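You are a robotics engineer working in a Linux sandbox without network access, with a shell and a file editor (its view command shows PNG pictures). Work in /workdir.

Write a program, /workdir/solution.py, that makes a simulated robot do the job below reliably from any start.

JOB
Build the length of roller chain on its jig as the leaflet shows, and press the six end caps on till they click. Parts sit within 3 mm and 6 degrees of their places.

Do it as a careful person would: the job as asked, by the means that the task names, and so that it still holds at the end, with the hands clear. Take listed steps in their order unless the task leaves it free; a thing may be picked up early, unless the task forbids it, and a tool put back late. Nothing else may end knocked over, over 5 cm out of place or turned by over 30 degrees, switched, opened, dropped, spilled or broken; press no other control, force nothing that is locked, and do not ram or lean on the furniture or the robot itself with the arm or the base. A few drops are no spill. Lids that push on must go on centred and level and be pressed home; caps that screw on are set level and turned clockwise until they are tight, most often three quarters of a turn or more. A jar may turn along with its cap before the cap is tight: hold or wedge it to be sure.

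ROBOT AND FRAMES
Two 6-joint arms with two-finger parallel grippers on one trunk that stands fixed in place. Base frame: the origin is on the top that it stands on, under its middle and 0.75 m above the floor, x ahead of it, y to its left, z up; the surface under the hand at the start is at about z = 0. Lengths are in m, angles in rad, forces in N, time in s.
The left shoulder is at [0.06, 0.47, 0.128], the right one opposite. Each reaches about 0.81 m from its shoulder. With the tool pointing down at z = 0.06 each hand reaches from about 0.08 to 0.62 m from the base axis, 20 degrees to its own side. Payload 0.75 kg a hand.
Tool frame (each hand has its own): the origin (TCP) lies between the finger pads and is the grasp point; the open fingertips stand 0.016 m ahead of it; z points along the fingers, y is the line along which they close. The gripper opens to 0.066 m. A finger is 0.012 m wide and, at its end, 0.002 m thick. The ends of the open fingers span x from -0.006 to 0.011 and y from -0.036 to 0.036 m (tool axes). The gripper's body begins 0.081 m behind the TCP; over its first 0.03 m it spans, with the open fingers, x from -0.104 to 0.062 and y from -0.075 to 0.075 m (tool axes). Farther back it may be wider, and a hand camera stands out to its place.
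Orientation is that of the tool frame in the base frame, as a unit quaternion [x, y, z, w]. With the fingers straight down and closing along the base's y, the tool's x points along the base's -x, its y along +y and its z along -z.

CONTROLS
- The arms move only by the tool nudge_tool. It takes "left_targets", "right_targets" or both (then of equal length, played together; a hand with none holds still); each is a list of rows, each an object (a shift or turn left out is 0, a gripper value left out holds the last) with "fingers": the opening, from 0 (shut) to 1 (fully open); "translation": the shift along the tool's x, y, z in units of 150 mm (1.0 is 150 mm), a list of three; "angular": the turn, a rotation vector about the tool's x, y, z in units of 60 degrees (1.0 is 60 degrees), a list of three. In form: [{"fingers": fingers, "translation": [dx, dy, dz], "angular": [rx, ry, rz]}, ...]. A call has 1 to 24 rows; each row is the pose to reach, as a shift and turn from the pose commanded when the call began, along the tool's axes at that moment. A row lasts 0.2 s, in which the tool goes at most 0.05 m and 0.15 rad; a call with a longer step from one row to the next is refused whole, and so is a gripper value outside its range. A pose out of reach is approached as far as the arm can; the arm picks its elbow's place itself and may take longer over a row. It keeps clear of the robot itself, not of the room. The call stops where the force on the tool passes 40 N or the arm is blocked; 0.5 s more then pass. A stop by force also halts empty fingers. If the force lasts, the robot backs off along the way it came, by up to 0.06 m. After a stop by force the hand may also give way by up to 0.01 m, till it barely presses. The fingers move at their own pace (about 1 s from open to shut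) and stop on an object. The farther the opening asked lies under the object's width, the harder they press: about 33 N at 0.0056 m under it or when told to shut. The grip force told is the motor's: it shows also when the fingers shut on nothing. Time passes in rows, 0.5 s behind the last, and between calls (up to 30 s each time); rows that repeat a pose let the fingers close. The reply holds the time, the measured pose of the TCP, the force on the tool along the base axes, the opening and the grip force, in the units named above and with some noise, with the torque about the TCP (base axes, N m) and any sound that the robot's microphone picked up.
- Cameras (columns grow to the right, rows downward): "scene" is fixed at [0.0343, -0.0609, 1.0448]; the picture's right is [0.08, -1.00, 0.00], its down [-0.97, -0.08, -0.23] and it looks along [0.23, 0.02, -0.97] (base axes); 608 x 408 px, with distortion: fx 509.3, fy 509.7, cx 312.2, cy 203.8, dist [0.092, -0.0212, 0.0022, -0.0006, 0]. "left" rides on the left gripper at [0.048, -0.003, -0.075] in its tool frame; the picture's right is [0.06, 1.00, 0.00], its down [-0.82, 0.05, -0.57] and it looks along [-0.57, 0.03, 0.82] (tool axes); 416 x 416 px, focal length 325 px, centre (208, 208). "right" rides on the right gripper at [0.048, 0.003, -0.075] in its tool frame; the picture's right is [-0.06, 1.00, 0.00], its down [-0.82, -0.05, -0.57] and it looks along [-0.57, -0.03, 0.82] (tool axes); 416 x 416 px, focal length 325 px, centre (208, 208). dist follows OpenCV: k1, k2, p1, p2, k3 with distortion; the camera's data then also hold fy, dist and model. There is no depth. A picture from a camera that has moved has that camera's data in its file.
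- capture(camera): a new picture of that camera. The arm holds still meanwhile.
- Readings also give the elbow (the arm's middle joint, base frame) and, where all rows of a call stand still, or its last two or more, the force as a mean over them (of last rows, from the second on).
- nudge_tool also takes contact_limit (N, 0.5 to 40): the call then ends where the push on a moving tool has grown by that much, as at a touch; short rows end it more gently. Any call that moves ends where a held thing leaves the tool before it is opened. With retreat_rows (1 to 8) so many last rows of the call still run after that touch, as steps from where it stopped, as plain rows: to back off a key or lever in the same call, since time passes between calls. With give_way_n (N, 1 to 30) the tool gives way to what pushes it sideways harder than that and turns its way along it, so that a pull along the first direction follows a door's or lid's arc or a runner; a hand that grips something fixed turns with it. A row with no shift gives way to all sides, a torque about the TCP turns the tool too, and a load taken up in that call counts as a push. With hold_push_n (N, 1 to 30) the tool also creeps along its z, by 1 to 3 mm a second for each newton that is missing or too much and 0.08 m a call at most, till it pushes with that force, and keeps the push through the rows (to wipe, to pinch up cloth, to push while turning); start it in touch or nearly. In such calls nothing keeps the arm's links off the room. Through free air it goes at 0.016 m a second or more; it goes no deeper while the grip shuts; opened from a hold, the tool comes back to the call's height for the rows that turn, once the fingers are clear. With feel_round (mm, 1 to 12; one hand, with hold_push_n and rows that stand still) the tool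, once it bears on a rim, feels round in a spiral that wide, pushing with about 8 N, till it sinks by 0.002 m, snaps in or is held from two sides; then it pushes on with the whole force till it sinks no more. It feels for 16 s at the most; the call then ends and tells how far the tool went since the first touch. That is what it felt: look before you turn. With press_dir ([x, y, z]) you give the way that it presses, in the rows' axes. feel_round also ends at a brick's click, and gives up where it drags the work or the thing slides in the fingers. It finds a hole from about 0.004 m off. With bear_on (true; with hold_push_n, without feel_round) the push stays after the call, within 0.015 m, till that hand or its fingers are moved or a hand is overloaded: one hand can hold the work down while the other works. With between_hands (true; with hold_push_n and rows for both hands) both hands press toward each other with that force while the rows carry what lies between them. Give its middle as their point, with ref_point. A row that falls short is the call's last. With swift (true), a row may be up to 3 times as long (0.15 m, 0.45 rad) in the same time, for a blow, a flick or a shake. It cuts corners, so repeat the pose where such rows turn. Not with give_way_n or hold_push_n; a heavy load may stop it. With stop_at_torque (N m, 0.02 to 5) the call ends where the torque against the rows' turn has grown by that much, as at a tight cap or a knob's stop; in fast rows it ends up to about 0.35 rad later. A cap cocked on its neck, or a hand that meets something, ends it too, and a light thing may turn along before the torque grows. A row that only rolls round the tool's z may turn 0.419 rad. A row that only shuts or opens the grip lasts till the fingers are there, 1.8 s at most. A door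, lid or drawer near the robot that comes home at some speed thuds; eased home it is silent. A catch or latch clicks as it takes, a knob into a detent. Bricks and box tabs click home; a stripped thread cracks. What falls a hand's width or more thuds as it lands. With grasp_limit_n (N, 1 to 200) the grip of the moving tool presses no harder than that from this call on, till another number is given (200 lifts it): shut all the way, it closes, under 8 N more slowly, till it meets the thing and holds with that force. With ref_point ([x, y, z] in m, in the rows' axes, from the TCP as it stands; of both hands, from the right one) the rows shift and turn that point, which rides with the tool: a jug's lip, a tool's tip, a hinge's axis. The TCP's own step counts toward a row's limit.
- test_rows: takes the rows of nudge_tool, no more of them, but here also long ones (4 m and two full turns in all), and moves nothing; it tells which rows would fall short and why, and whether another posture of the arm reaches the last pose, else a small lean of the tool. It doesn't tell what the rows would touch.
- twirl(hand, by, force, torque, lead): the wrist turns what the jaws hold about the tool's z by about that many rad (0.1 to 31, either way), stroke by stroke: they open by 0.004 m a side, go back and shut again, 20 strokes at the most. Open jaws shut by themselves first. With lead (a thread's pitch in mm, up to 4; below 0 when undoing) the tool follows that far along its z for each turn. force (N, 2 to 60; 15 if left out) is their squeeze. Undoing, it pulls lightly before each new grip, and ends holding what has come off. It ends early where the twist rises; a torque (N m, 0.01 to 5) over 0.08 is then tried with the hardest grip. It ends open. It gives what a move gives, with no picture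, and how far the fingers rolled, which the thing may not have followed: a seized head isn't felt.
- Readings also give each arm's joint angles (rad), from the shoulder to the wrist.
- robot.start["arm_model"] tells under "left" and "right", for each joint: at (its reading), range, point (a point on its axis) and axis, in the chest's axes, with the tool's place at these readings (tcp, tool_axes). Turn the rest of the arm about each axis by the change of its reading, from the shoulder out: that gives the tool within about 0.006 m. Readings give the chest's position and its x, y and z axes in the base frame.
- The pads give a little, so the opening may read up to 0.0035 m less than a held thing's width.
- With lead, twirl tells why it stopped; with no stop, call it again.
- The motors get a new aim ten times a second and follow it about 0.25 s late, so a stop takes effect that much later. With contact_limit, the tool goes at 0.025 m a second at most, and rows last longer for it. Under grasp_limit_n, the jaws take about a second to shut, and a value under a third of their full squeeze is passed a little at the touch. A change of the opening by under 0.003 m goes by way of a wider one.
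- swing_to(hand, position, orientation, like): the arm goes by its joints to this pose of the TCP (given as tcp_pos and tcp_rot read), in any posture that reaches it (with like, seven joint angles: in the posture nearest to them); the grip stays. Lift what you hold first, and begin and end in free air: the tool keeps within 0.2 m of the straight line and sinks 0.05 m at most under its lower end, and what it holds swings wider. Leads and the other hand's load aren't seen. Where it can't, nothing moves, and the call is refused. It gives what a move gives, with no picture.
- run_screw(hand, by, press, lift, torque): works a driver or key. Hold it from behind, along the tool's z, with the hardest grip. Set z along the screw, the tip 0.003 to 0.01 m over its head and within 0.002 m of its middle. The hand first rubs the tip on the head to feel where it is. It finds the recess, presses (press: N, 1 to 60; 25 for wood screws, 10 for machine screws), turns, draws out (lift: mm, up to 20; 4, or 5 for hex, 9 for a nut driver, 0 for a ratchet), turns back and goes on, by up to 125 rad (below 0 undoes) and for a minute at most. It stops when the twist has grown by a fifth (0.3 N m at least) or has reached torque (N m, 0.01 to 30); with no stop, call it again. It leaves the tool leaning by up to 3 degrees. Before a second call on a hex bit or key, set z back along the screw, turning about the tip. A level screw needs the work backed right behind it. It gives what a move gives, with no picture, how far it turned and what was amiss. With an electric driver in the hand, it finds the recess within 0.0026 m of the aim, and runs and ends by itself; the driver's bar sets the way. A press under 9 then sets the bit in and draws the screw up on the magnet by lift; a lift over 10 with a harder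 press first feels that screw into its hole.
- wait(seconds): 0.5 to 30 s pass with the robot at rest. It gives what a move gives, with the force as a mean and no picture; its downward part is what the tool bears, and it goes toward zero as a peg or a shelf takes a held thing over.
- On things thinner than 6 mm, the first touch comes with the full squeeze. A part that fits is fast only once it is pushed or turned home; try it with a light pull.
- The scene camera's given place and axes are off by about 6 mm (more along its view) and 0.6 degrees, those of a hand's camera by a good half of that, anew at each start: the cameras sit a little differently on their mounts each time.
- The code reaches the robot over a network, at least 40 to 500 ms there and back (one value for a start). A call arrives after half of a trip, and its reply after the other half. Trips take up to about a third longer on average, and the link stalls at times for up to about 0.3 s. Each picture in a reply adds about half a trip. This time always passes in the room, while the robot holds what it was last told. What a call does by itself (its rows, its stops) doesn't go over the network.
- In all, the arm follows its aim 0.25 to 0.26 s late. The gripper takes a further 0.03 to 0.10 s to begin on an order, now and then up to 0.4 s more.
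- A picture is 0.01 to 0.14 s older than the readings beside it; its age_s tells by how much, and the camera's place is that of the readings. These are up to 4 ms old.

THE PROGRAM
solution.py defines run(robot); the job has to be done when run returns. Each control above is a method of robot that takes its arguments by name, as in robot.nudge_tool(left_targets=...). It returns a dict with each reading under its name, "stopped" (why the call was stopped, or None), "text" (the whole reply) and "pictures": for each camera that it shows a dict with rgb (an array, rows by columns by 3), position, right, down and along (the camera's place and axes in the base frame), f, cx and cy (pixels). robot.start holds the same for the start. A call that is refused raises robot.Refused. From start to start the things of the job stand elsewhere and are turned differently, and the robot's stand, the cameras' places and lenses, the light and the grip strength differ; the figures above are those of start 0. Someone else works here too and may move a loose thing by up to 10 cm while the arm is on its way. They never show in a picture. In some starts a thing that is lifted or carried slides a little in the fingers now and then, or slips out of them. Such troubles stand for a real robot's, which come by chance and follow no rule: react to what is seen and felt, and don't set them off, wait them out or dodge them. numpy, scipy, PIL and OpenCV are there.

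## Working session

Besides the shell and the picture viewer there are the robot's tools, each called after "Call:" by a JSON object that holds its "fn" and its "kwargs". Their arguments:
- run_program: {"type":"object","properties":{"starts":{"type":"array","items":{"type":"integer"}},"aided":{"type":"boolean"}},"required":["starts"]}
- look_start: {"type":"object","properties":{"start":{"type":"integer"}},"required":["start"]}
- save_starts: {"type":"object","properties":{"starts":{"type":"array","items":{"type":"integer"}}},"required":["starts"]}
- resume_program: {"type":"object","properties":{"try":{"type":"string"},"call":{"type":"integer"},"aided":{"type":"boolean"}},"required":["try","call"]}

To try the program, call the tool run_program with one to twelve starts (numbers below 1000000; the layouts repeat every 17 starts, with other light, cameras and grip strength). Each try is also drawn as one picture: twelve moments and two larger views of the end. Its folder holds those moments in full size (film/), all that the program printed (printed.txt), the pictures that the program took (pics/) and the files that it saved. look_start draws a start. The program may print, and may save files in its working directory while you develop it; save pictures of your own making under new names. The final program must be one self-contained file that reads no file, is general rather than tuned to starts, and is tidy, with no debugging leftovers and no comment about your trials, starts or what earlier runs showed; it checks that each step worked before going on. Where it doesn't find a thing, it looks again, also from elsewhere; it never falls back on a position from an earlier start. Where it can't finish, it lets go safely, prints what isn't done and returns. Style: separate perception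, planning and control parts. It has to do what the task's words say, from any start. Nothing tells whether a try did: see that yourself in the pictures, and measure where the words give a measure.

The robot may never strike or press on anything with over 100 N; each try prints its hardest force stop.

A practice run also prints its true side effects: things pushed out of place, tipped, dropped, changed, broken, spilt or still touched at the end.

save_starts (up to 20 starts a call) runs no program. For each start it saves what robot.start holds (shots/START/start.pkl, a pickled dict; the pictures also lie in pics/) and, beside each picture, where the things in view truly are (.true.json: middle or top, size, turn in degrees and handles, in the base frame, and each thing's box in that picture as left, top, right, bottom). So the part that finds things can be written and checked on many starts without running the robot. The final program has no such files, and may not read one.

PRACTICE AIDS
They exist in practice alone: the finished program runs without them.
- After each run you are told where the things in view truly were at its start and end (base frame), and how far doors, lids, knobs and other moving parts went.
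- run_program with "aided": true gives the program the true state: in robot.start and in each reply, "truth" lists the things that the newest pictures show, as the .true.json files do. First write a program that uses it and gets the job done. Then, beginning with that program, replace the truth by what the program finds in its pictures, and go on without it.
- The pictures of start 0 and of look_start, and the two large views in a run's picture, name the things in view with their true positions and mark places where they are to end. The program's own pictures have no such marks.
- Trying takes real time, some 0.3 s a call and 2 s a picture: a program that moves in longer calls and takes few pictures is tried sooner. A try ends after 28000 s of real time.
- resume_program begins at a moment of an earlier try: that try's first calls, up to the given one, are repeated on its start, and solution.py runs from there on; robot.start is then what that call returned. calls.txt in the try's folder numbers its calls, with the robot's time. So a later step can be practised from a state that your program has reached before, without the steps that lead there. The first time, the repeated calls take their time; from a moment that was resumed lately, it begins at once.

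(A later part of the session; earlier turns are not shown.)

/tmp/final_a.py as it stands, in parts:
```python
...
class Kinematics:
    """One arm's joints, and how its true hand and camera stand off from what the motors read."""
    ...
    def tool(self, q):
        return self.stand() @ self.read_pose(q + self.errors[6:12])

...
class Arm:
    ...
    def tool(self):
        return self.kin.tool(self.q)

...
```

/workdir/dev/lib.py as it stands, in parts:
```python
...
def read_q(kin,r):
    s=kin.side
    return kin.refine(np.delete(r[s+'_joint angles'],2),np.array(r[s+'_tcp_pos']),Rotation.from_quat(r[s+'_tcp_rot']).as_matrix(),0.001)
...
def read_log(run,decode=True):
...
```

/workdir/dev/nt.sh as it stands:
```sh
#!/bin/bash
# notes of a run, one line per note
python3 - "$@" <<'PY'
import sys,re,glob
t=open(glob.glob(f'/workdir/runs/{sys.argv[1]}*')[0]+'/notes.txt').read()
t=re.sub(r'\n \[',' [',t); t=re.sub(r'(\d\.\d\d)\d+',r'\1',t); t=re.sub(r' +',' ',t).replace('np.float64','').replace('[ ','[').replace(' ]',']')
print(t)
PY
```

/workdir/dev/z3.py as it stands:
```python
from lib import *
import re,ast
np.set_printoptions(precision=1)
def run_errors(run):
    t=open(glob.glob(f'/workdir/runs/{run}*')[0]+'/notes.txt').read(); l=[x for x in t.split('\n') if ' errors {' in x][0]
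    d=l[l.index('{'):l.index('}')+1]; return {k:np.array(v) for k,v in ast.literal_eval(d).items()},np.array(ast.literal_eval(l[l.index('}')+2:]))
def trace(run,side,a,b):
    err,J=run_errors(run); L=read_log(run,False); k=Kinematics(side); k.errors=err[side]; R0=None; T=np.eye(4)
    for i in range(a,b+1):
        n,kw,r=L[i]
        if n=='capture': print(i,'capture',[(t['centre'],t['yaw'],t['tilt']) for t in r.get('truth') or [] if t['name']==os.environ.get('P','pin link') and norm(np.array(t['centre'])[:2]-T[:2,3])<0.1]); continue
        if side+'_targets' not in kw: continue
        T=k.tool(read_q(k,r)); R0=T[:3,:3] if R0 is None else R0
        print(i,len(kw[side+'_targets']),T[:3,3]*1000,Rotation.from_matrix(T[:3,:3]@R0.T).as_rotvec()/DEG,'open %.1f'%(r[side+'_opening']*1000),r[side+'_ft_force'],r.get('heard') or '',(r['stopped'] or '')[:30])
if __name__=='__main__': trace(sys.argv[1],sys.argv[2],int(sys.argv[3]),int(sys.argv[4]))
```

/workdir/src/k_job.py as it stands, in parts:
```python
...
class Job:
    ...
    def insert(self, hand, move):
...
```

View /tmp/a.png

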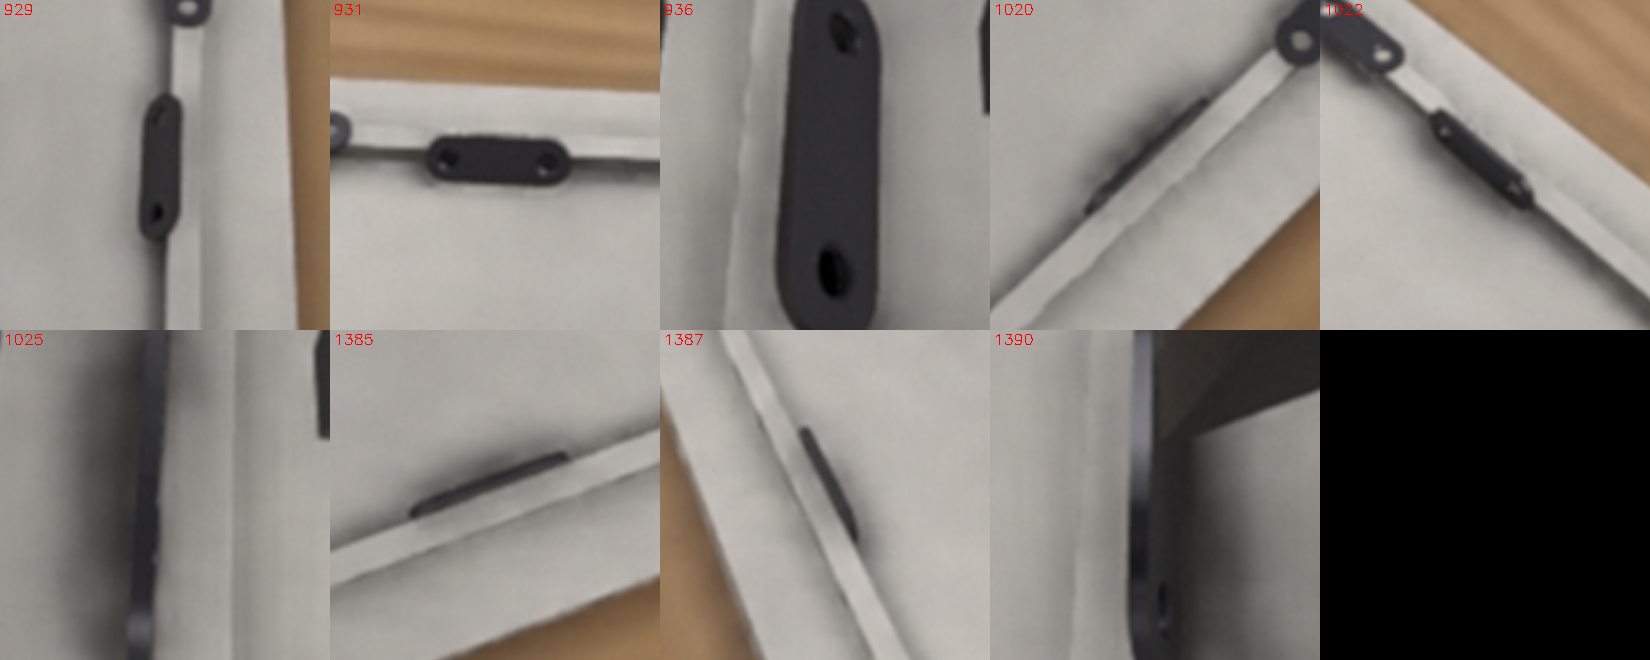

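```bash
cd /workdir/dev; for r in ../runs/025*; do ./nt.sh $(basename $r) | awk -v r=$(basename $r | cut -c10-) '/MOVE/{m=$3" "$4" "$5" "$6" "$8" "$9" "$10; s=""; k=0} /settled/{k++; s=s" "$1" "$3" "$4" "$5} /take miss|SETBACK/{if (k>1) print r,m,s; k=0}'; done | cut -c1-190; cat > /tmp/a3.py <<'E'
import sys; sys.path.insert(0,'/workdir/dev')
from z3 import *
np.set_printoptions(precision=1)
def show(run,side,a,b):
    err,J=run_errors(run); L=read_log(run,False); k=Kinematics(side); k.errors=err[side]; q0=None
    for i in range(a,b+1):
        n,kw,r=L[i]
        if side+'_targets' not in kw: continue
        q=read_q(k,r); q0=q if q0 is None else q0
        print(i,len(kw[side+'_targets']),k.tool(q)[:3,3]*1000,(q-q0)*1000,r[side+'_ft_force'],np.array(kw[side+'_targets'][-1]['translation'])*150)
    print(q0)
show(sys.argv[1],sys.argv[2],int(sys.argv[3]),int(sys.argv[4]))
E
python /tmp/a3.py 025_start171 right 692 708
```

```text
171 outer plate 2 right [219.1 158. 26.1]  #698 [0.6 0.4 2.] #703 [0.5 0.8 5.1] #708 [0. 1. 6.]
171 outer plate 3 right [223. 88.5 24.7]  #1111 [-0. 0.9 2.1] #1118 [0.3 -0.1 1.7]
174 pin link 3 right [98. -1.5 30.1]  #364 [-0.2 1.4 1.9] #372 [-0.4 0.3 4.2] #378 [0.2 1.6 5.8]
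174 inner link 1 left [478.4 391.5 7.2]  #623 [1.3 -0.3 1.9] #628 [1.7 0.8 1.6]
174 roller 1 left 1.8 -146.1 70.6] slot  #833 [0.2 -0.8 3.2] #836 [0.5 -0.2 1.3]
175 pin link 3 right [386.1 -37. 72.5]  #218 [0.5 1.2 2.3] #222 [0.4 0.9 4.9] #229 [0.5 1.3 8.1]
177 pin link 1 left [389.1 164.7 72.7]  #130 [0.2 -0.9 2.2] #134 [-0.4 -1.1 1.9]
181 end cap 2 right [258.2 -237. 23.9]  #1009 [1.2 0.3 2.] #1016 [1.6 0.8 1.5]
186 pin link 3 right [411.8 6.8 72.5]  #201 [0.4 0.4 2.] #208 [0.2 0.7 5.3] #216 [0.4 1.8 7.7]
692 5 [218.8 150.   38.5] [0. 0. 0. 0. 0. 0.] [-3.4, -10.1, 1.8] [-7.4  3.1 18. ]
693 3 [219.9 153.7  38.6] [ -0.3   0.2   8.    8.5 -32.8  -8.4] [2.6, 6.0, 1.7] [ 2.3  1.  -0.4]
694 2 [221.  153.3  38.3] [ -0.3  -0.    8.6   0.3 -33.9  -8.7] [-1.2, -5.6, -0.8] [ 1.3  1.1 -1.1]
695 2 [221.  153.3  38.2] [ -0.3   0.1   8.6   0.3 -34.   -8.8] [0.0, -0.3, -0.3] [-0.3 -0.5  0. ]
696 2 [221.  153.3  38.2] [ -0.3  -0.    8.8   0.2 -33.9  -8.8] [0.3, -0.3, 0.8] [-0.6 -0.3  0.1]
697 2 [221.  152.7  37.8] [ -0.5  -0.1   9.2   0.  -30.9  -8.7] [1.0, 3.8, 0.4] [-0.7 -0.4 -0. ]
698 5 [221.  152.2  35.4] [ -0.2   3.7   8.7  -2.8 -29.9  -8.5] [-0.3, -1.8, 2.7] [-4.8  0.1  7.7]
699 4 [220.7 150.7  38.2] [ -0.9  -0.8   4.9  -5.1 -13.5   3.5] [3.0, 9.9, -5.2] [ 13.8   0.6 -22.5]
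700 3 [220.5 150.4  38.5] [ -0.8  -1.3   4.2  -4.7 -10.1   3.7] [2.5, 5.7, -4.2] [-2.3 -0.6  3.4]
701 2 [220.6 151.7  39.7] [ -0.6  -1.6   2.8  -3.5 -15.1   6.7] [1.2, 0.1, 0.3] [-2.4  0.3  6. ]
702 2 [220.5 152.9  41.2] [ -0.3  -1.6  -0.4  -0.6 -17.    5.3] [-2.8, -7.1, -1.8] [ 1.   0.1 -0.4]
703 8 [220.9 152.6  38.6] [ -0.6   2.2   0.5  -1.6 -19.2   3.8] [0.8, 0.2, 4.0] [-8.9 -0.9 10.6]
704 3 [220.8 151.2  40.1] [-0.7 -1.7  0.3 -6.  -9.4 -1.9] [5.4, 16.4, -2.9] [ 11.4   0.3 -20.8]
705 2 [220.1 149.9  38.9] [ -0.9  -4.5   9.1  -1.9 -12.2  -2. ] [3.4, 11.3, -2.2] [-2.9 -1.1  4.2]
706 2 [220.1 152.3  40.4] [ -0.6  -4.9   9.5   3.7 -25.5  -2.4] [2.3, 6.4, -0.7] [1.  0.9 3.4]
707 2 [220.7 153.1  40.5] [ -0.8  -5.   11.2   3.8 -33.1  -2.4] [4.7, 12.6, 0.1] [ 0.1  0.7 -0.1]
708 7 [220.4 152.7  39.4] [ -0.9  -3.4  11.4   5.7 -31.5  -4. ] [-4.0, -11.3, 0.7] [-7.3 -1.2 10.1]
[1.3 0.8 1.  0.2 0.9 2.6]
```

```bash
cd /workdir/dev; cat p1run.py; head -c 2500 ../runs/023_start146/printed.txt; echo; head -c 1500 ../runs/017_start111/printed.txt
```

```text
def run(robot):
    rig=Rig(robot,Hand); arm=rig.arms[0]; k=arm.kin; start=inverse(k.read_pose(arm.q))
    for az in (-20,-45,-65,-90,-115):
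      for lean,flip,z in ((30,0,0.018),(-30,180,0.018),(45,0,0.018),(45,0,0.06),(-30,150,0.018)):
        a=az*DEG; rows=[]; rs=np.arange(0.15,0.08,-0.004); poses=[]
        for r,h in [(0.2,0.2),(0.2,z)]+[(r,z) for r in rs]:
            T=pose([0.06+r*np.cos(a),0.47+r*np.sin(a),h],hand_turn(a+np.pi+flip*DEG,lean*DEG)); poses.append(T); t=to_twist(start@T)
            rows.append({'translation':(t[:3]/ROW_SHIFT).tolist(),'angular':(t[3:]/ROW_TURN).tolist(),'fingers':0.3})
        if k.solve(poses[8]) is None: continue
        try: txt=robot.test_rows(left_targets=rows)['text']
        except robot.Refused as e: txt='REFUSED '+str(e)
        b=hand_balls(0.02); G=[Thing(BASE_GUARD, pose([*k.shoulder[:2], 0.1]))]
        mine=[gaps(carry(T,b[:,:3])+0.1*UP,b[:,3],G).min() for T in poses]
        print(az,lean,flip,z,'mine first bad row',1+next(i for i,m in enumerate(mine+[-1]) if m<0),txt.replace('\n',' ')[:330])
-20 -30 180 0.018 mine first bad row 9 left hand would fall short: row 13, 14, 15, 16, 17, 18, 19, 20 (row 13: the arm would meet the robot's body; short by 0.006 m and 0.0 rad; no clear posture reaches the last pose from here)
-20 -30 150 0.018 mine first bad row 8 left hand would fall short: row 7, 8, 9, 10, 11, 12, 13, 14, 15, 16, 17, 18, 19, 20 (row 7: the arm would meet the robot's body; short by 0.004 m and 0.0 rad; no clear posture reaches the last pose from here)
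-45 -30 180 0.018 mine first bad row 9 left hand would fall short: row 13, 14, 15, 16, 17, 18, 19, 20 (row 13: the arm would meet the robot's body; short by 0.005 m and 0.0 rad; no clear posture reaches the last pose from here)
-45 -30 150 0.018 mine first bad row 8 left hand would fall short: row 10, 11, 12, 13, 14, 15, 16, 17, 18, 19, 20 (row 10: the arm would meet the robot's body; short by 0.006 m and 0.0 rad; no clear posture reaches the last pose from here)
-65 -30 180 0.018 mine first bad row 9 left hand would fall short: row 13, 14, 15, 16, 17, 18, 19, 20 (row 13: the arm would meet the robot's body; short by 0.003 m and 0.0 rad; no clear posture reaches the last pose from here)
-65 -30 150 0.018 mine first bad row 8 left hand would fall short: row 10, 11, 12, 13, 14, 15, 16, 17, 18, 19, 20 (row 10: the arm would meet the robot's body; short by 0.003 m and 0.0 rad; no clear posture reaches the last pose from here)
-90 -30 180 0.018 mine first bad row 9 left hand would fall short: row 13, 14, 15, 16, 17, 18, 19, 20 (row 13: the arm would meet the robot's body; short by 0.003 m and 0.0 rad; no clear posture reaches the last pose from here)
-90 -30 150 0.018 mine first bad row 8 left hand would fall short: row 8, 9, 10, 11, 12, 13, 14, 15, 16, 17, 18, 19, 20 (row 8: the arm would meet the robot's body; short by 0.005 m and 0.0 rad; no clear posture reaches the last pose from here)
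-115 -30 180 0.018 mine first bad row 9 left hand would fall short: row 14, 15, 16, 17, 18, 19, 20 (row 14: the arm would meet the robot's body; short by 0.006 m and 0.0 rad; no clear posture reaches the last pose from here)
-115 -30 150 0.018 mine first bad row 8 left hand would fall short: row 8, 9, 10, 11, 12, 13, 14, 15, 16, 17, 18, 19, 20 (row 8: the arm would meet the robot's body; short by 0.004 m and 0.0 rad; no clear posture reaches the last pose from here)

302 700
```

```bash
cd /workdir; ls; wc -l src/*.py; cat dev/build.sh; cat src/i_control.py
```

```text
dev
pics
runs
shots
solution.py
src
start0
   109 src/a_geometry.py
   126 src/b_shape.py
   176 src/c_models.py
    95 src/d_kinematics.py
   270 src/e_vision.py
    59 src/f_calibration.py
   332 src/g_find.py
   120 src/h_planning.py
   236 src/hh_moves.py
   141 src/i_control.py
   188 src/j_hand.py
   256 src/k_job.py
  2108 total
#!/bin/bash
cd /workdir
export LC_ALL=C
if [ "$1" = final ]; then cat src/*.py | grep -v '^ *note(' > solution.py
elif [ "$1" = inject ]; then cat src/*.py dev/devwrap.py dev/inject.py > solution.py
else cat src/*.py dev/devwrap.py > solution.py; fi
python -c "import solution" && wc -l solution.py


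# ======================================================================================================
# Control: the arms
# ======================================================================================================

DRAG = np.array([0.003, 0.008, 0.0065, 0.002, 0.0015, 0.001])       # how far a sliding joint trails its aim
STICK = np.array([0.0055, 0.014, 0.012, 0.0055, 0.0055, 0.0055])    # how far it may lie from it at rest
ROW_SHIFT, ROW_TURN, MOST_ROWS = 0.15, np.pi / 3, 24


class Arm:
    """Moves one hand to true poses. It keeps count of how far each motor's aim leads its joint (the slack)."""

    def __init__(self, rig, kinematics):
        self.rig, self.kin, self.side = rig, kinematics, kinematics.side
        self.q, self.slack = np.zeros(6), np.zeros(6)
        self.opening = FULL_OPENING

    def read(self, reply):
        turn = Rotation.from_quat(reply[self.side + '_tcp_rot']).as_matrix()
        self.moved_to(self.kin.refine(np.delete(reply[self.side + '_joint angles'], 2),
                                      np.array(reply[self.side + '_tcp_pos']), turn, 0.001))
        self.opening = reply[self.side + '_opening']

    def moved_to(self, q):
        self.slack, self.q = self.slack - (q - self.q) * self.q.any(), q

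    def look(self):
        picture = self.rig.call('capture', camera=self.side)['pictures'][self.side]
        T = camera_pose(picture) @ inverse(self.kin.given_mount)
        self.moved_to(self.kin.refine(self.q, T[:3, 3], T[:3, :3], 0.0001))
        return View(picture, self.kin, self.q, self.opening)

    @property
    def tool(self):
        return self.kin.tool(self.q)

    def send(self, aims, opening=None, touching=False, **options):
        """Plays these joint aims, one a row. Returns whether the call ran to its end."""
        start, before = inverse(self.kin.read_pose(self.q + self.slack)), self.q
        rows = []
        for aim in aims:
            twist = to_twist(start @ self.kin.read_pose(aim))
            rows.append({'translation': (twist[:3] / ROW_SHIFT).tolist(), 'angular': (twist[3:] / ROW_TURN).tolist()})
            if opening is not None:
                rows[-1]['fingers'] = float(np.clip(opening / FULL_OPENING, 0, 1))
        reply = self.rig.call('nudge_tool', **{self.side + '_targets': rows}, **options)
        if reply['stopped'] or 'out of reach' in reply['text']:
            self.slack = np.zeros(6)
            return False
        self.slack = aims[-1] - self.q
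        if not touching:
            way, last = np.sign(self.q - before), aims[-1] - aims[max(len(aims) - 3, 0)]
            slid = (np.abs(self.q - before) > 0.0025) & (way * last >= 0)
            self.slack = np.clip(self.slack + 0.45 * slid * (way * DRAG - self.slack), -1.2 * STICK, 1.2 * STICK)
        return True

    def follow(self, path, opening=None, touching=False, **options):
        """Goes through these joint angles, one a row, leading each joint by its drag."""
        for first in range(0, len(path), MOST_ROWS - 1):
            aims, at, lead = [], self.q, self.slack
            for q in path[first:first + MOST_ROWS - 1]:
                moving = np.abs(q - at) > 0.25 * DRAG + 0.0007
                lead = np.where(moving, np.sign(q - at) * DRAG, lead if aims else 0)
                at = np.where(moving, q, at)
                aims.append(q + lead)
            if not self.send(aims + aims[-1:], opening, touching, **options):
                return False
        return True

    def line(self, goal, step=0.02, turn=0.1, **options):
        """A straight move, in rows of this length and this turn."""
        start = self.tool
        twist = to_twist(inverse(start) @ goal)
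        count = int(np.ceil(max(norm(twist[:3]) / step, norm(twist[3:]) / turn, 1)))
        return self.follow([self.kin.solve(between(start, goal, (i + 1) / count), False) for i in range(count)],
                           **options)

    def miss(self, goal, points, dip=False):
        """How far points that ride with the tool lie from where the goal puts them; with dip, as they will
        lie once the shoulder alone has brought them to the goal's height."""
        q = self.q + (self.dip_to(goal, points) if dip else 0)
        return carry(self.kin.tool(q), points) - carry(goal, points)

    def dip_to(self, goal, points):
        """The shoulder's turn that brings the points to the goal's height."""
        shoulder = np.array([0, 0.01, 0, 0, 0, 0])
        now, turned, wanted = (carry(T, points)[:, 2].mean() for T in (self.tool, self.kin.tool(self.q + shoulder), goal))
        return shoulder * (wanted - now) / (turned - now)

    def aim(self, goal, points):
        """Brings the points over their places with the wrist alone, whose steps are the finest."""
        urge = np.zeros(3)
        for within in np.linspace(0.35, 1.2, 18) * MM:
            miss = self.miss(goal, points, True)[:, :2]
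            if norm(miss).max() < within:
                break
            now = carry(self.tool, points)
            slopes = np.array([(carry(self.kin.tool(self.q + 1e-3 * step), points) - now)[:, :2].ravel() / 1e-3
                               for step in np.eye(6)[3:]]).T
            turn = np.linalg.solve(slopes.T @ slopes + 0.008 ** 2 * np.eye(3), -slopes.T @ miss.ravel())
            moving = np.abs(turn) * np.abs(slopes).max(0) > 0.4 * within
            lead = np.sign(turn) * np.maximum(np.abs(turn) + DRAG[3:], 0.6 * STICK[3:]) + urge * (urge * turn > 0)
            before = self.q
            self.send([self.q + np.r_[0, 0, 0, lead * moving]] * 2)
            stuck = moving & (np.sign(turn) * (self.q - before)[3:] < 0.3 * np.abs(turn))
            urge = np.where(stuck, urge * (urge * turn > 0) + 0.0013 * np.sign(turn), 0.5 * urge)

    def dip(self, goal, points):
        """Lowers the points to the goal's height with the shoulder alone, so that the aim is kept."""
        turn = self.dip_to(goal, points)
        count = min(int(abs(self.miss(goal, points)[:, 2].mean()) / (1.5 * MM)) + 2, MOST_ROWS - 1)
        lead = np.sign(turn) * DRAG
        return self.send([self.q + lead + turn * min(i + 1, count) / count for i in range(count + 1)], touching=True)

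    def relax(self):
        """Takes the motors' aims back to where the joints are, so that the hand no longer presses on anything."""
        self.send([self.q] * 2, touching=True)

    def set_fingers(self, opening):
        self.send([self.q + self.slack] * 2, opening, True)


class Rig:
    """The robot: both arms, kept up to date with every reply."""

    def __init__(self, robot, arm_type=Arm):
        self.robot, self.clicks = robot, 0
        self.arms = [arm_type(self, Kinematics(side)) for side in SIDES]
        for arm in self.arms:
            arm.read(robot.start)
            arm.kin.given_mount = inverse(arm.kin.read_pose(arm.q)) @ camera_pose(robot.start['pictures'][arm.side])

    def call(self, name, **arguments):
        reply = getattr(self.robot, name)(**arguments)
        if 'left_tcp_pos' in reply:
            for arm in self.arms:
                arm.read(reply)
        self.clicks += 'snap' in str(reply.get('heard'))
        return reply
```

```bash
cd /workdir; cat src/j_hand.py
```

```text
# ======================================================================================================
# Control: what a hand can do
# ======================================================================================================

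PARKED = np.array([0.29, 0.45, 0.3])
LOOK_HEIGHT = 0.205
PAD_GIVE, SHUT = 1.2 * MM, 0.7 * MM
ENTERED = 4.5 * MM          # a part that has gone down so far is past the pins' tips or the holes' chamfers
WELL_ON = 20 * MM           # one that has gone down so far stays on its pins when it is let go
# Where to try next, beside the slot, when a part doesn't go on.
ENTRY_SHIFTS = np.vstack([np.zeros((3, 3)), 1.6 * MM * circle(np.array([0, 3, 1, 4, 2, 5]) * 60 * DEG),
                          3 * MM * circle(np.array([0, 4, 2, 6, 1, 5, 3, 7]) * 45 * DEG)])


class Setback(Exception):
    """A step didn't work out."""


def expect(condition, complaint):
    if not condition:
        raise Setback(complaint)


def feet(shape, T):
    """The points of a part that first meet the jig or the pins when it comes down to this pose."""
    return np.array([[x * MM, 0, shape.high[2] * (T[2, 2] < -0.5)] for x in ([0] if shape.round else [PIN_X, -PIN_X])])


class Hand(Arm):
    """An arm that looks about, takes parts up and puts them down."""

    def __init__(self, rig, kinematics):
        super().__init__(rig, kinematics)
        self.held = self.grasp = None       # the part in the fingers, as a Thing in the tool's frame, and how it is held
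        self.parked = False

    def rise(self):
        postures = rise(self.kin, self.q, hand_balls(self.opening, self.held), CLEAR_HEIGHT + 0.01)
        if len(postures) > 2:
            expect(self.follow(in_rows(self.kin, postures, 0.012)), 'stopped on the way up')

    def travel(self, goals, things, opening=FULL_OPENING):
        """Goes to the first of these postures to which there is a free way. Returns whether there was one."""
        self.rise()
        for q in goals:
            path = route(self.kin, self.q, q, hand_balls(self.opening if self.held else opening, self.held), things)
            if path is not None:
                self.parked = False
                expect(self.follow(path, None if self.held else opening), 'stopped on the way')
                return True
        return False

    def come_down(self, T, things, opening):
        """Travels to above this pose and goes straight down to it."""
        q = self.kin.solve(T)
        expect(q is not None, 'out of reach')
        postures = rise(self.kin, q, hand_balls(opening, self.held), CLEAR_HEIGHT + 0.01)[::-1]
        expect(self.travel(postures[:1], things, opening), 'no free way')
        expect(self.follow(in_rows(self.kin, postures, 0.015)), 'stopped on the way down')

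    def park(self, things):
        q = self.kin.solve(pose(PARKED * [1, -self.kin.sign, 1], hand_turn(0, 0)))
        expect(self.parked or self.travel([q], things), 'no free way')
        self.parked = True

    def look_at(self, target, things, earlier, height=LOOK_HEIGHT, **options):
        """A list with a view of the target from a new side; empty if there is no place to look from."""
        earlier = [view for view in earlier if norm(view.eye - target) < SIGHT_RANGE and view.shows(target[None])[0]]
        places = itertools.islice(viewpoints(self.kin, self.q, target, height, things, earlier, **options), 3)
        return [self.look()] if self.travel(places, things) else []

    def look_round(self, target, things, **options):
        views = self.look_at(target, things, [], **options)
        return views + self.look_at(target, things, views, **options)

    def settle(self, goal, points, above=4 * MM, below=0.0):
        """Comes to just above the goal, aims the points at their places and lowers them to it, or beyond."""
        expect(self.line(shifted(goal, (above + 6 * MM) * UP), 6 * MM) and self.line(shifted(goal, above * UP), 2 * MM),
               'stopped close to the goal')
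        self.aim(goal, points)
        expect(self.dip(shifted(goal, -below * UP), points), 'stopped at the goal')

    def take(self, goal, grasp, shape):
        """Closes the open fingers on the part at this pose of the tool. A part that is taken with the very
        fingertips lies flat on something, and they go down till they touch that."""
        pads = grasp.pinch + np.outer([0.5, -0.5], [0, max(grasp.width, 0.03), 0])
        for above, within in np.array([(4, 1.8), (8, 2.4), (8, 3.5)]) * MM:
            self.settle(goal, pads, above)
            miss = self.miss(goal, pads).mean(0)
            off = max(norm(miss[:2]) - 0.4 * MM, miss[2], -miss[2] / 2)
            note('settled', miss * 1000)
            if off < within:
                break
        expect(off < within, 'the fingers do not get down to the %s' % shape.name)
        if grasp.at_tips:
            self.dip(shifted(goal, (max(miss[2], 0) - 3.5 * MM) * UP), pads)
            self.relax()
        wide = self.opening
        self.set_fingers(0)
        note('take', 'miss', self.miss(goal, pads).mean(0) * 1000, 'open', self.opening * 1000)
        if abs(self.opening + PAD_GIVE - grasp.width) > 2.5 * MM:
            self.set_fingers(wide)
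            raise Setback('the fingers did not close on the %s' % shape.name)
        pinch = pose(grasp.pinch)
        askew = to_twist(inverse(self.tool @ pinch) @ goal @ pinch) * [1, 0, 1, 0, 1, 0]       # the pads true up the rest
        self.held, self.grasp = Thing(shape, pinch @ from_twist(askew) @ inverse(grasp.pose @ pinch)), grasp

    def still_holds(self):
        return self.held is not None and self.opening > SHUT

    def look_at_load(self):
        """Finds how the part lies in the fingers. Returns whether the picture and their opening bear that out."""
        expect(self.still_holds(), 'the %s has left the fingers' % self.held.shape.name)
        seen = in_hand(self.look(), self.held, self.grasp.pinch)
        note('in hand', round(seen.share, 2), to_twist(pose(-self.grasp.pinch) @ seen.pose @ self.grasp.pose @ pose(self.grasp.pinch)) * [1000, 1000, 1000, 57, 57, 57])
        sure = seen.share > DOUBTFUL and abs(self.opening + PAD_GIVE - self.grasp.width) < 4 * MM
        if sure:
            self.held = seen
        return sure

    def check_hold(self):
        expect(self.look_at_load(), 'the %s does not show in the fingers' % self.held.shape.name)

    def goal(self, T, height=0.0):
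        """The tool's pose that puts the held part so far above this pose."""
        return shifted(T, height * UP) @ inverse(self.held.pose)

    def feet(self, T):
        """The held part's feet, in the tool's frame."""
        return carry(self.held.pose, feet(self.held.shape, T))

    def height_over(self, T):
        """How far the held part's highest foot is above where this pose has it."""
        return self.miss(self.goal(T), self.feet(T))[:, 2].max()

    def enter(self, entry):
        """Tries to start the held part on the pins, or in the holes, from this pose. Returns whether it went on."""
        self.settle(self.goal(entry), self.feet(entry), 3 * MM, 7 * MM)
        note('dip', self.miss(self.goal(entry), self.feet(entry)) * 1000)
        if self.height_over(entry) > -ENTERED - MM:
            self.dip(self.goal(entry, -12 * MM), self.feet(entry))
        if not self.rig.clicks:
            self.check_hold()
        note('enter', self.miss(self.goal(entry), self.feet(entry)) * 1000)
        return self.rig.clicks > 0 or self.height_over(entry) < -ENTERED

    def put_on(self, T, depth, short):
        """Starts the held part so far above this pose and takes it down to it, or so far short of it. A cap has to
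        click and any other part has to go well down; else it is lifted off for another try."""
        self.rig.clicks = 0
        for shift in ENTRY_SHIFTS:
            entry = shifted(T, shift + depth * UP)
            entered = self.enter(entry)
            if entered and self.held.shape is END_CAP:
                entered = self.press(self.goal(T))
            elif entered:
                self.slide_down(self.goal(T, short or -1.5 * MM))
                entered = self.height_over(T) < max(depth - WELL_ON, 6 * MM)
            if entered:
                return
            self.line(shifted(self.tool, max(14 * MM, 9 * MM - self.height_over(entry)) * UP), 4 * MM)
            self.check_hold()
        raise Setback('the %s does not go on' % self.held.shape.name)

    def slide_down(self, goal):
        """Goes down to this pose of the tool, for as long as what it bears on gives way."""
        start = self.tool[2, 3] - goal[2, 3]
        for level in np.linspace(start, 0, max(int(np.ceil(start / 0.016)), 0) + 1)[1:]:
            free = self.line(shifted(goal, level * UP), 4 * MM, touching=True)
            if not free or self.tool[2, 3] - goal[2, 3] > level + 8 * MM:
                break
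        note('slid', start * 1000, self.miss(goal, np.zeros((1, 3)))[0] * 1000)

    def press(self, goal):
        """Presses beyond the goal, harder each time, till a click is heard. Returns whether it was."""
        for beyond in np.arange(2, 24, 3) * MM:
            if self.rig.clicks or not self.line(shifted(goal, -beyond * UP), 2 * MM, touching=True):
                break
        note('press', beyond * 1000, self.miss(goal, np.zeros((1, 3)))[0] * 1000)
        return self.rig.clicks > 0

    def release(self, opening):
        self.relax()
        self.set_fingers(opening)
        self.held = None
        self.rise()
```

```bash
cd /workdir; cat src/k_job.py
```

```text
# ======================================================================================================
# The job
# ======================================================================================================

# What to keep clear of before the table has been seen: the parts, and wherever the leaflet and the wall may be.
UNSEEN_PARTS = Thing(block_shape('parts', 700, 1400, 165), pose([0.3, 0, 0]))
UNSEEN_LEAFLET = Thing(block_shape('leaflet', 300, 640, 340), pose([0.41, 0, 0], rot_y(12 * DEG)) @ pose([0.15, 0, 0]))
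WALL = block_shape('wall', 1500, 200, 1000)
SWEEP = [(0.45, 0.54), (0.3, 0.54), (0.21, 0.54), (0.21, 0.42), (0.3, 0.42), (0.45, 0.42), (0.45, 0.3), (0.3, 0.3),
         (0.17, 0.33), (0.07, 0.28), (0.15, 0.18), (0.3, 0.18), (0.45, 0.18), (0.45, 0.06), (0.3, 0.06), (0.15, 0.06)]
MOST_SETBACKS = 6           # in a row, with no part added to the chain between them
MOST_SEARCHES, MOST_MOVES = 3, 45


class Job:
    def __init__(self, robot):
        self.robot, self.rig = robot, Rig(robot, Hand)
        self.hands = self.rig.arms
        self.kins = [hand.kin for hand in self.hands]
        self.scene = None
        self.shunned = []           # the poses of the tool at which something went wrong
        self.latest = None          # the part that was last set down on its way, and its slot
        self.doubted = []           # the things that have seemed to be gone from their places

    def obstacles(self, unsure=False):
        if self.scene is None:
            return [UNSEEN_PARTS, UNSEEN_LEAFLET, Thing(WALL, pose([0.3, 0.72, 0]))]
        return self.scene.things + [Thing(WALL, pose([0.3, self.scene.jig.pose[1, 3] + 0.78, 0]))] \
            + [UNSEEN_PARTS] * unsure + [UNSEEN_LEAFLET] * (self.scene.leaflet is None)

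    def use(self, kin):
        """The hand of this arm, once the other one is out of its way."""
        for hand in self.hands:
            if hand.kin is not kin:
                hand.park(self.obstacles())
        return self.hands[self.kins.index(kin)]

    def look_over(self, targets, views):
        """Adds a view of each target, taken by the nearer hand."""
        for kin in self.kins:
            for target in targets:
                if (target[1] < 0) == (kin.side == 'right'):
                    views += self.use(kin).look_at(target, self.obstacles(True), views)

    def look_round(self, kin, target, **options):
        """Views of the target from two sides, by this arm's camera or, if that cannot get there, by the other's."""
        views = []
        for kin in sorted(self.kins, key=lambda other: other is not kin):
            views = views or self.use(kin).look_round(target, self.obstacles(), **options)
        return views

    def calibrate(self, views):
        """Finds the jig and the arms' errors, with more views of the jig from all sides."""
        sightings = [(view, local) for view in views if abs(view.eye[1]) < 0.35
                     for local in [sight_jig(view)] if local is not None]
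        expect(sightings, 'the jig does not show')
        for kin, turn in itertools.product(self.kins, range(9)):
            jig = rough_calibration(sightings, self.kins)
            for view in views:
                view.place(view.nudge)
            for view in self.use(kin).look_at(carry(jig.pose, [0.02 * (-1) ** turn, 0, 0.02]), self.obstacles(),
                                              [view for view in views if view.kin is kin],
                                              LOOK_HEIGHT + 0.045 * (turn % 3 == 2), tilts=(5, 20, 35, 48), roll_worth=0.5):
                views.append(view)
                sightings += [(view, local) for local in [sight_jig(view)] if local is not None]
        jig = rough_calibration(sightings, self.kins)
        fine_calibration(views, [jig], self.kins)
        scene = Scene(jig)
        scene.find_fixtures(views)
        fine_calibration(views, scene.fixtures, self.kins)
        shares = [support([view for view, _ in sightings if view.kin is kin], jig)[0] for kin in self.kins]
        note('calibrated', len(sightings), shares, jig.pose[:3, 3] * 1000, heading(jig.pose) / DEG)
        expect(min(shares) > SURE, 'the views of the jig do not agree')
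        self.scene = Scene(jig)
        note('errors', {kin.side: kin.errors.tolist() for kin in self.kins}, jig.pose.tolist())

    def survey(self):
        """Finds out where everything is."""
        jitter = CHANCE.uniform(-0.02, 0.02, 2) * bool(self.scene)
        views = []
        self.look_over([np.r_[(spot + jitter) * [1, side], 0] for side in (1, -1) for spot in SWEEP], views)
        if self.scene is None:
            self.calibrate(views)
        scene = self.scene
        scene.find_fixtures(views)
        scene.forget_moved_parts(views)
        scene.find_parts(views)
        for slot in scene.due:
            if slot.tried and scene.lacks(slot.shape):
                slot.filled = self.looks_seated(slot)
        if any(slot.shape in (PIN_LINK, INNER_LINK) for slot in scene.due):     # pin links stand loose till tied together
            for slot in scene.slots:
                slot.checked &= slot.shape is not PIN_LINK
        for _ in range(MOST_SEARCHES):
            note('found', [sum(part.shape is step[0] for part in scene.loose) for step in STEPS], len(scene.trays))
            if scene.complete:
                break
            self.look_over([spot for spot in scene.spots(views)[:4] for _ in range(2)] + scene.blind_spots(views)[:6], views)
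            scene.find_parts(views)
            scene.find_odd_parts(views)

    def plan(self):
        """The next move, planned for the part as it shows from close by, and those views of it."""
        move = plan_step(self.kins, self.scene, self.obstacles(), self.shunned, self.latest)
        expect(move is not None, 'no %s is found within reach' % self.scene.due[0].shape.name)
        if move.part in self.scene.slots:
            move.part = self.scene.vacate(move.part)
        part, slot, before = move.part, move.slot, move.part.pose
        views = self.look_round(move.kin, part.middle, tilts=(14, 26, 38))
        strays = [thing for thing in self.scene.strays(views) if thing not in self.doubted]
        self.doubted += strays
        expect(not strays, 'something has moved: ' + ', '.join(thing.shape.name for thing in strays))
        expect(views and self.scene.follow(views, part), 'the %s is not where it was' % part.shape.name)
        note('side', round(part.share, 2), to_twist(inverse(before) @ part.pose) * [1000, 1000, 1000, 57, 57, 57])
        if norm(carry(before, part.shape.corners) - carry(part.pose, part.shape.corners)).max() > 4 * MM:
            move = plan_part(self.kins, part, slot, [], self.obstacles(), self.shunned)
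            expect(move.kin is not None, 'the %s cannot be reached' % part.shape.name)
        return move, views

    def pick(self, hand, move, views):
        part, hold = move.part, move.start.hold(move.kin, move.grasp)
        grip = inverse(move.start.pose) @ hold.pose @ move.grasp.pose
        self.shunned.append((hand.side, part.pose @ grip))
        hand.come_down(shifted(part.pose @ grip, 0.028 * UP), self.obstacles(), hold.opening)
        close, before = hand.look(), part.pose
        self.scene.follow(views + [close], part)
        share, amount = support([close], part, self.scene.things)
        note('close', round(part.share, 2), round(share, 2), int(amount), to_twist(inverse(before) @ part.pose) * [1000, 1000, 1000, 57, 57, 57])
        expect((share > DOUBTFUL or amount < 15) and before[:3, 2] @ part.pose[:3, 2] > 0,
               'the %s is not as it seemed' % part.shape.name)
        hand.take(part.pose @ grip, move.grasp, part.shape)
        self.scene.loose.remove(part)
        expect(hand.line(shifted(hand.tool, 0.028 * UP), 4 * MM), 'stopped while lifting')
        self.shunned.pop()

    def bring(self, hand, move):
        """Brings the held part over the move's end. Returns the hold there, as the part now lies in the fingers."""
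        hold = move.end.hold(move.kin, move.grasp)
        hand.come_down(hand.goal(hold.pose, move.end.lift), self.obstacles(), hand.opening)
        expect(hand.look_at_load() or move.end.slot is None, 'the %s does not show in the fingers' % hand.held.shape.name)
        hold = move.end.try_hold(hand.kin, hold.pose, inverse(hand.held.pose), hold.opening, 2 * MM)
        expect(hold.pose is not None, 'the %s lies badly in the fingers' % hand.held.shape.name)
        return hold

    def set_down(self, hand, move):
        hold = self.bring(hand, move)
        part = Thing(hand.held.shape, hold.pose)
        self.scene.loose.append(part)
        try:
            hand.settle(hand.goal(hold.pose, hold.short), hand.feet(hold.pose), below=1.5 * MM)
        finally:
            hand.release(hold.opening)
        return part

    def insert(self, hand, move):
        slot = move.slot
        slot.tried, slot.checked = True, False
        self.shunned.append((hand.side, hand.goal(move.end.hold(move.kin, move.grasp).pose)))
        hold = self.bring(hand, move)
        hand.put_on(hold.pose, slot.depth, hold.short)
        self.shunned.pop()
        slot.filled, slot.home = True, self.rig.clicks > 0
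        hand.release(hold.opening)

    def looks_seated(self, slot):
        """Looks from two sides whether there is a part on the slot's seat."""
        kin = min(self.hands, key=lambda hand: hand.parked).kin
        return self.scene.seated(self.look_round(kin, slot.middle, tilts=(38, 50), across=slot.pose[:3, 0]), slot)

    def press_home(self, slot):
        move = plan_press(self.kins, slot, self.obstacles())
        if move.kin is not None:
            hand, hold = self.use(move.kin), move.end.hold(move.kin, move.grasp)
            seated = hold.pose @ move.grasp.pose
            note('PRESS', slot.name, hand.side, round(move.cost, 1), hold.short * 1000)
            hand.come_down(shifted(seated, move.end.lift * UP), self.obstacles(), 0.0)
            self.rig.clicks = 0
            hand.settle(shifted(seated, (slot.depth + 2 * MM) * UP), move.grasp.pinch[None])
            hand.slide_down(shifted(seated, (hold.short or -4 * MM) * UP))
            if slot.shape is END_CAP:
                slot.home = hand.press(seated)
            hand.release(0.0)

    def check(self, slot):
        """Sees that the part in the slot is on its seat, and that a cap has clicked; presses on it if not."""
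        for pressed in range(3):
            seated = self.looks_seated(slot)
            slot.home = seated and (slot.home or slot.shape is not END_CAP)
            if slot.home or pressed == 2:
                break
            self.press_home(slot)
        slot.filled, slot.checked = seated, True
        expect(slot.filled, '%s is not in its place' % slot.name)

    def move_part(self):
        move, views = self.plan()
        hand = self.use(move.kin)
        note('MOVE', move.slot.name, hand.side, round(move.cost, 1), move.part.middle * 1000, 'slot' if move.end.slot else move.end.pose[:3, 3] * 1000, 'w', move.grasp.width * 1000, 'lean', round(np.arccos(-move.grasp.pose[2, 2]) / DEG), 'at', carry(move.grasp.pose, move.grasp.pinch) * 1000, 'deep', move.grasp.pinch[2] * 1000)
        self.pick(hand, move, views)
        if move.end.slot is None:
            self.latest = self.set_down(hand, move), move.slot
        else:
            self.insert(hand, move)

    def recover(self):
        """Gets the hands empty and clear."""
        for hand in self.hands:
            hand.relax()
            if hand.still_holds():
                hand.rise()
                move = plan_set_down(hand.kin, hand.held, hand.grasp.width, hand.tool, self.obstacles())
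                expect(move.kin is not None, 'no place to set the %s down' % hand.held.shape.name)
                self.set_down(hand, move)
            hand.held = None
            hand.rise()

    def build(self):
        self.survey()
        for _ in range(MOST_MOVES):
            for slot in self.scene.slots:
                if slot.filled and not slot.checked:
                    self.check(slot)
            if not self.scene.due:
                break
            self.move_part()

    def finish(self):
        self.recover()
        for hand in self.hands:
            hand.park(self.obstacles())

    def attempt(self, *actions):
        """Takes the actions in turn. Returns whether all of them worked out."""
        try:
            for action in actions:
                action()
            return True
        except (Setback, self.robot.Refused) as setback:
            print('Setback:', setback)
            note('SETBACK', setback)
            return False

    def run(self):
        setbacks = most_placed = 0
        while setbacks < MOST_SETBACKS and not self.attempt(self.recover, self.build):
            placed = sum(slot.filled for slot in self.scene.slots) if self.scene else 0
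            setbacks, most_placed = 1 if placed > most_placed else setbacks + 1, max(placed, most_placed)
        any(self.attempt(self.finish) for _ in range(3))
        undone = [slot.name for slot in self.scene.slots if not slot.home] if self.scene else ['the whole chain']
        print('Not done: ' + ', '.join(undone) if undone else 'The chain is built.')


def run(robot):
    Job(robot).run()
```

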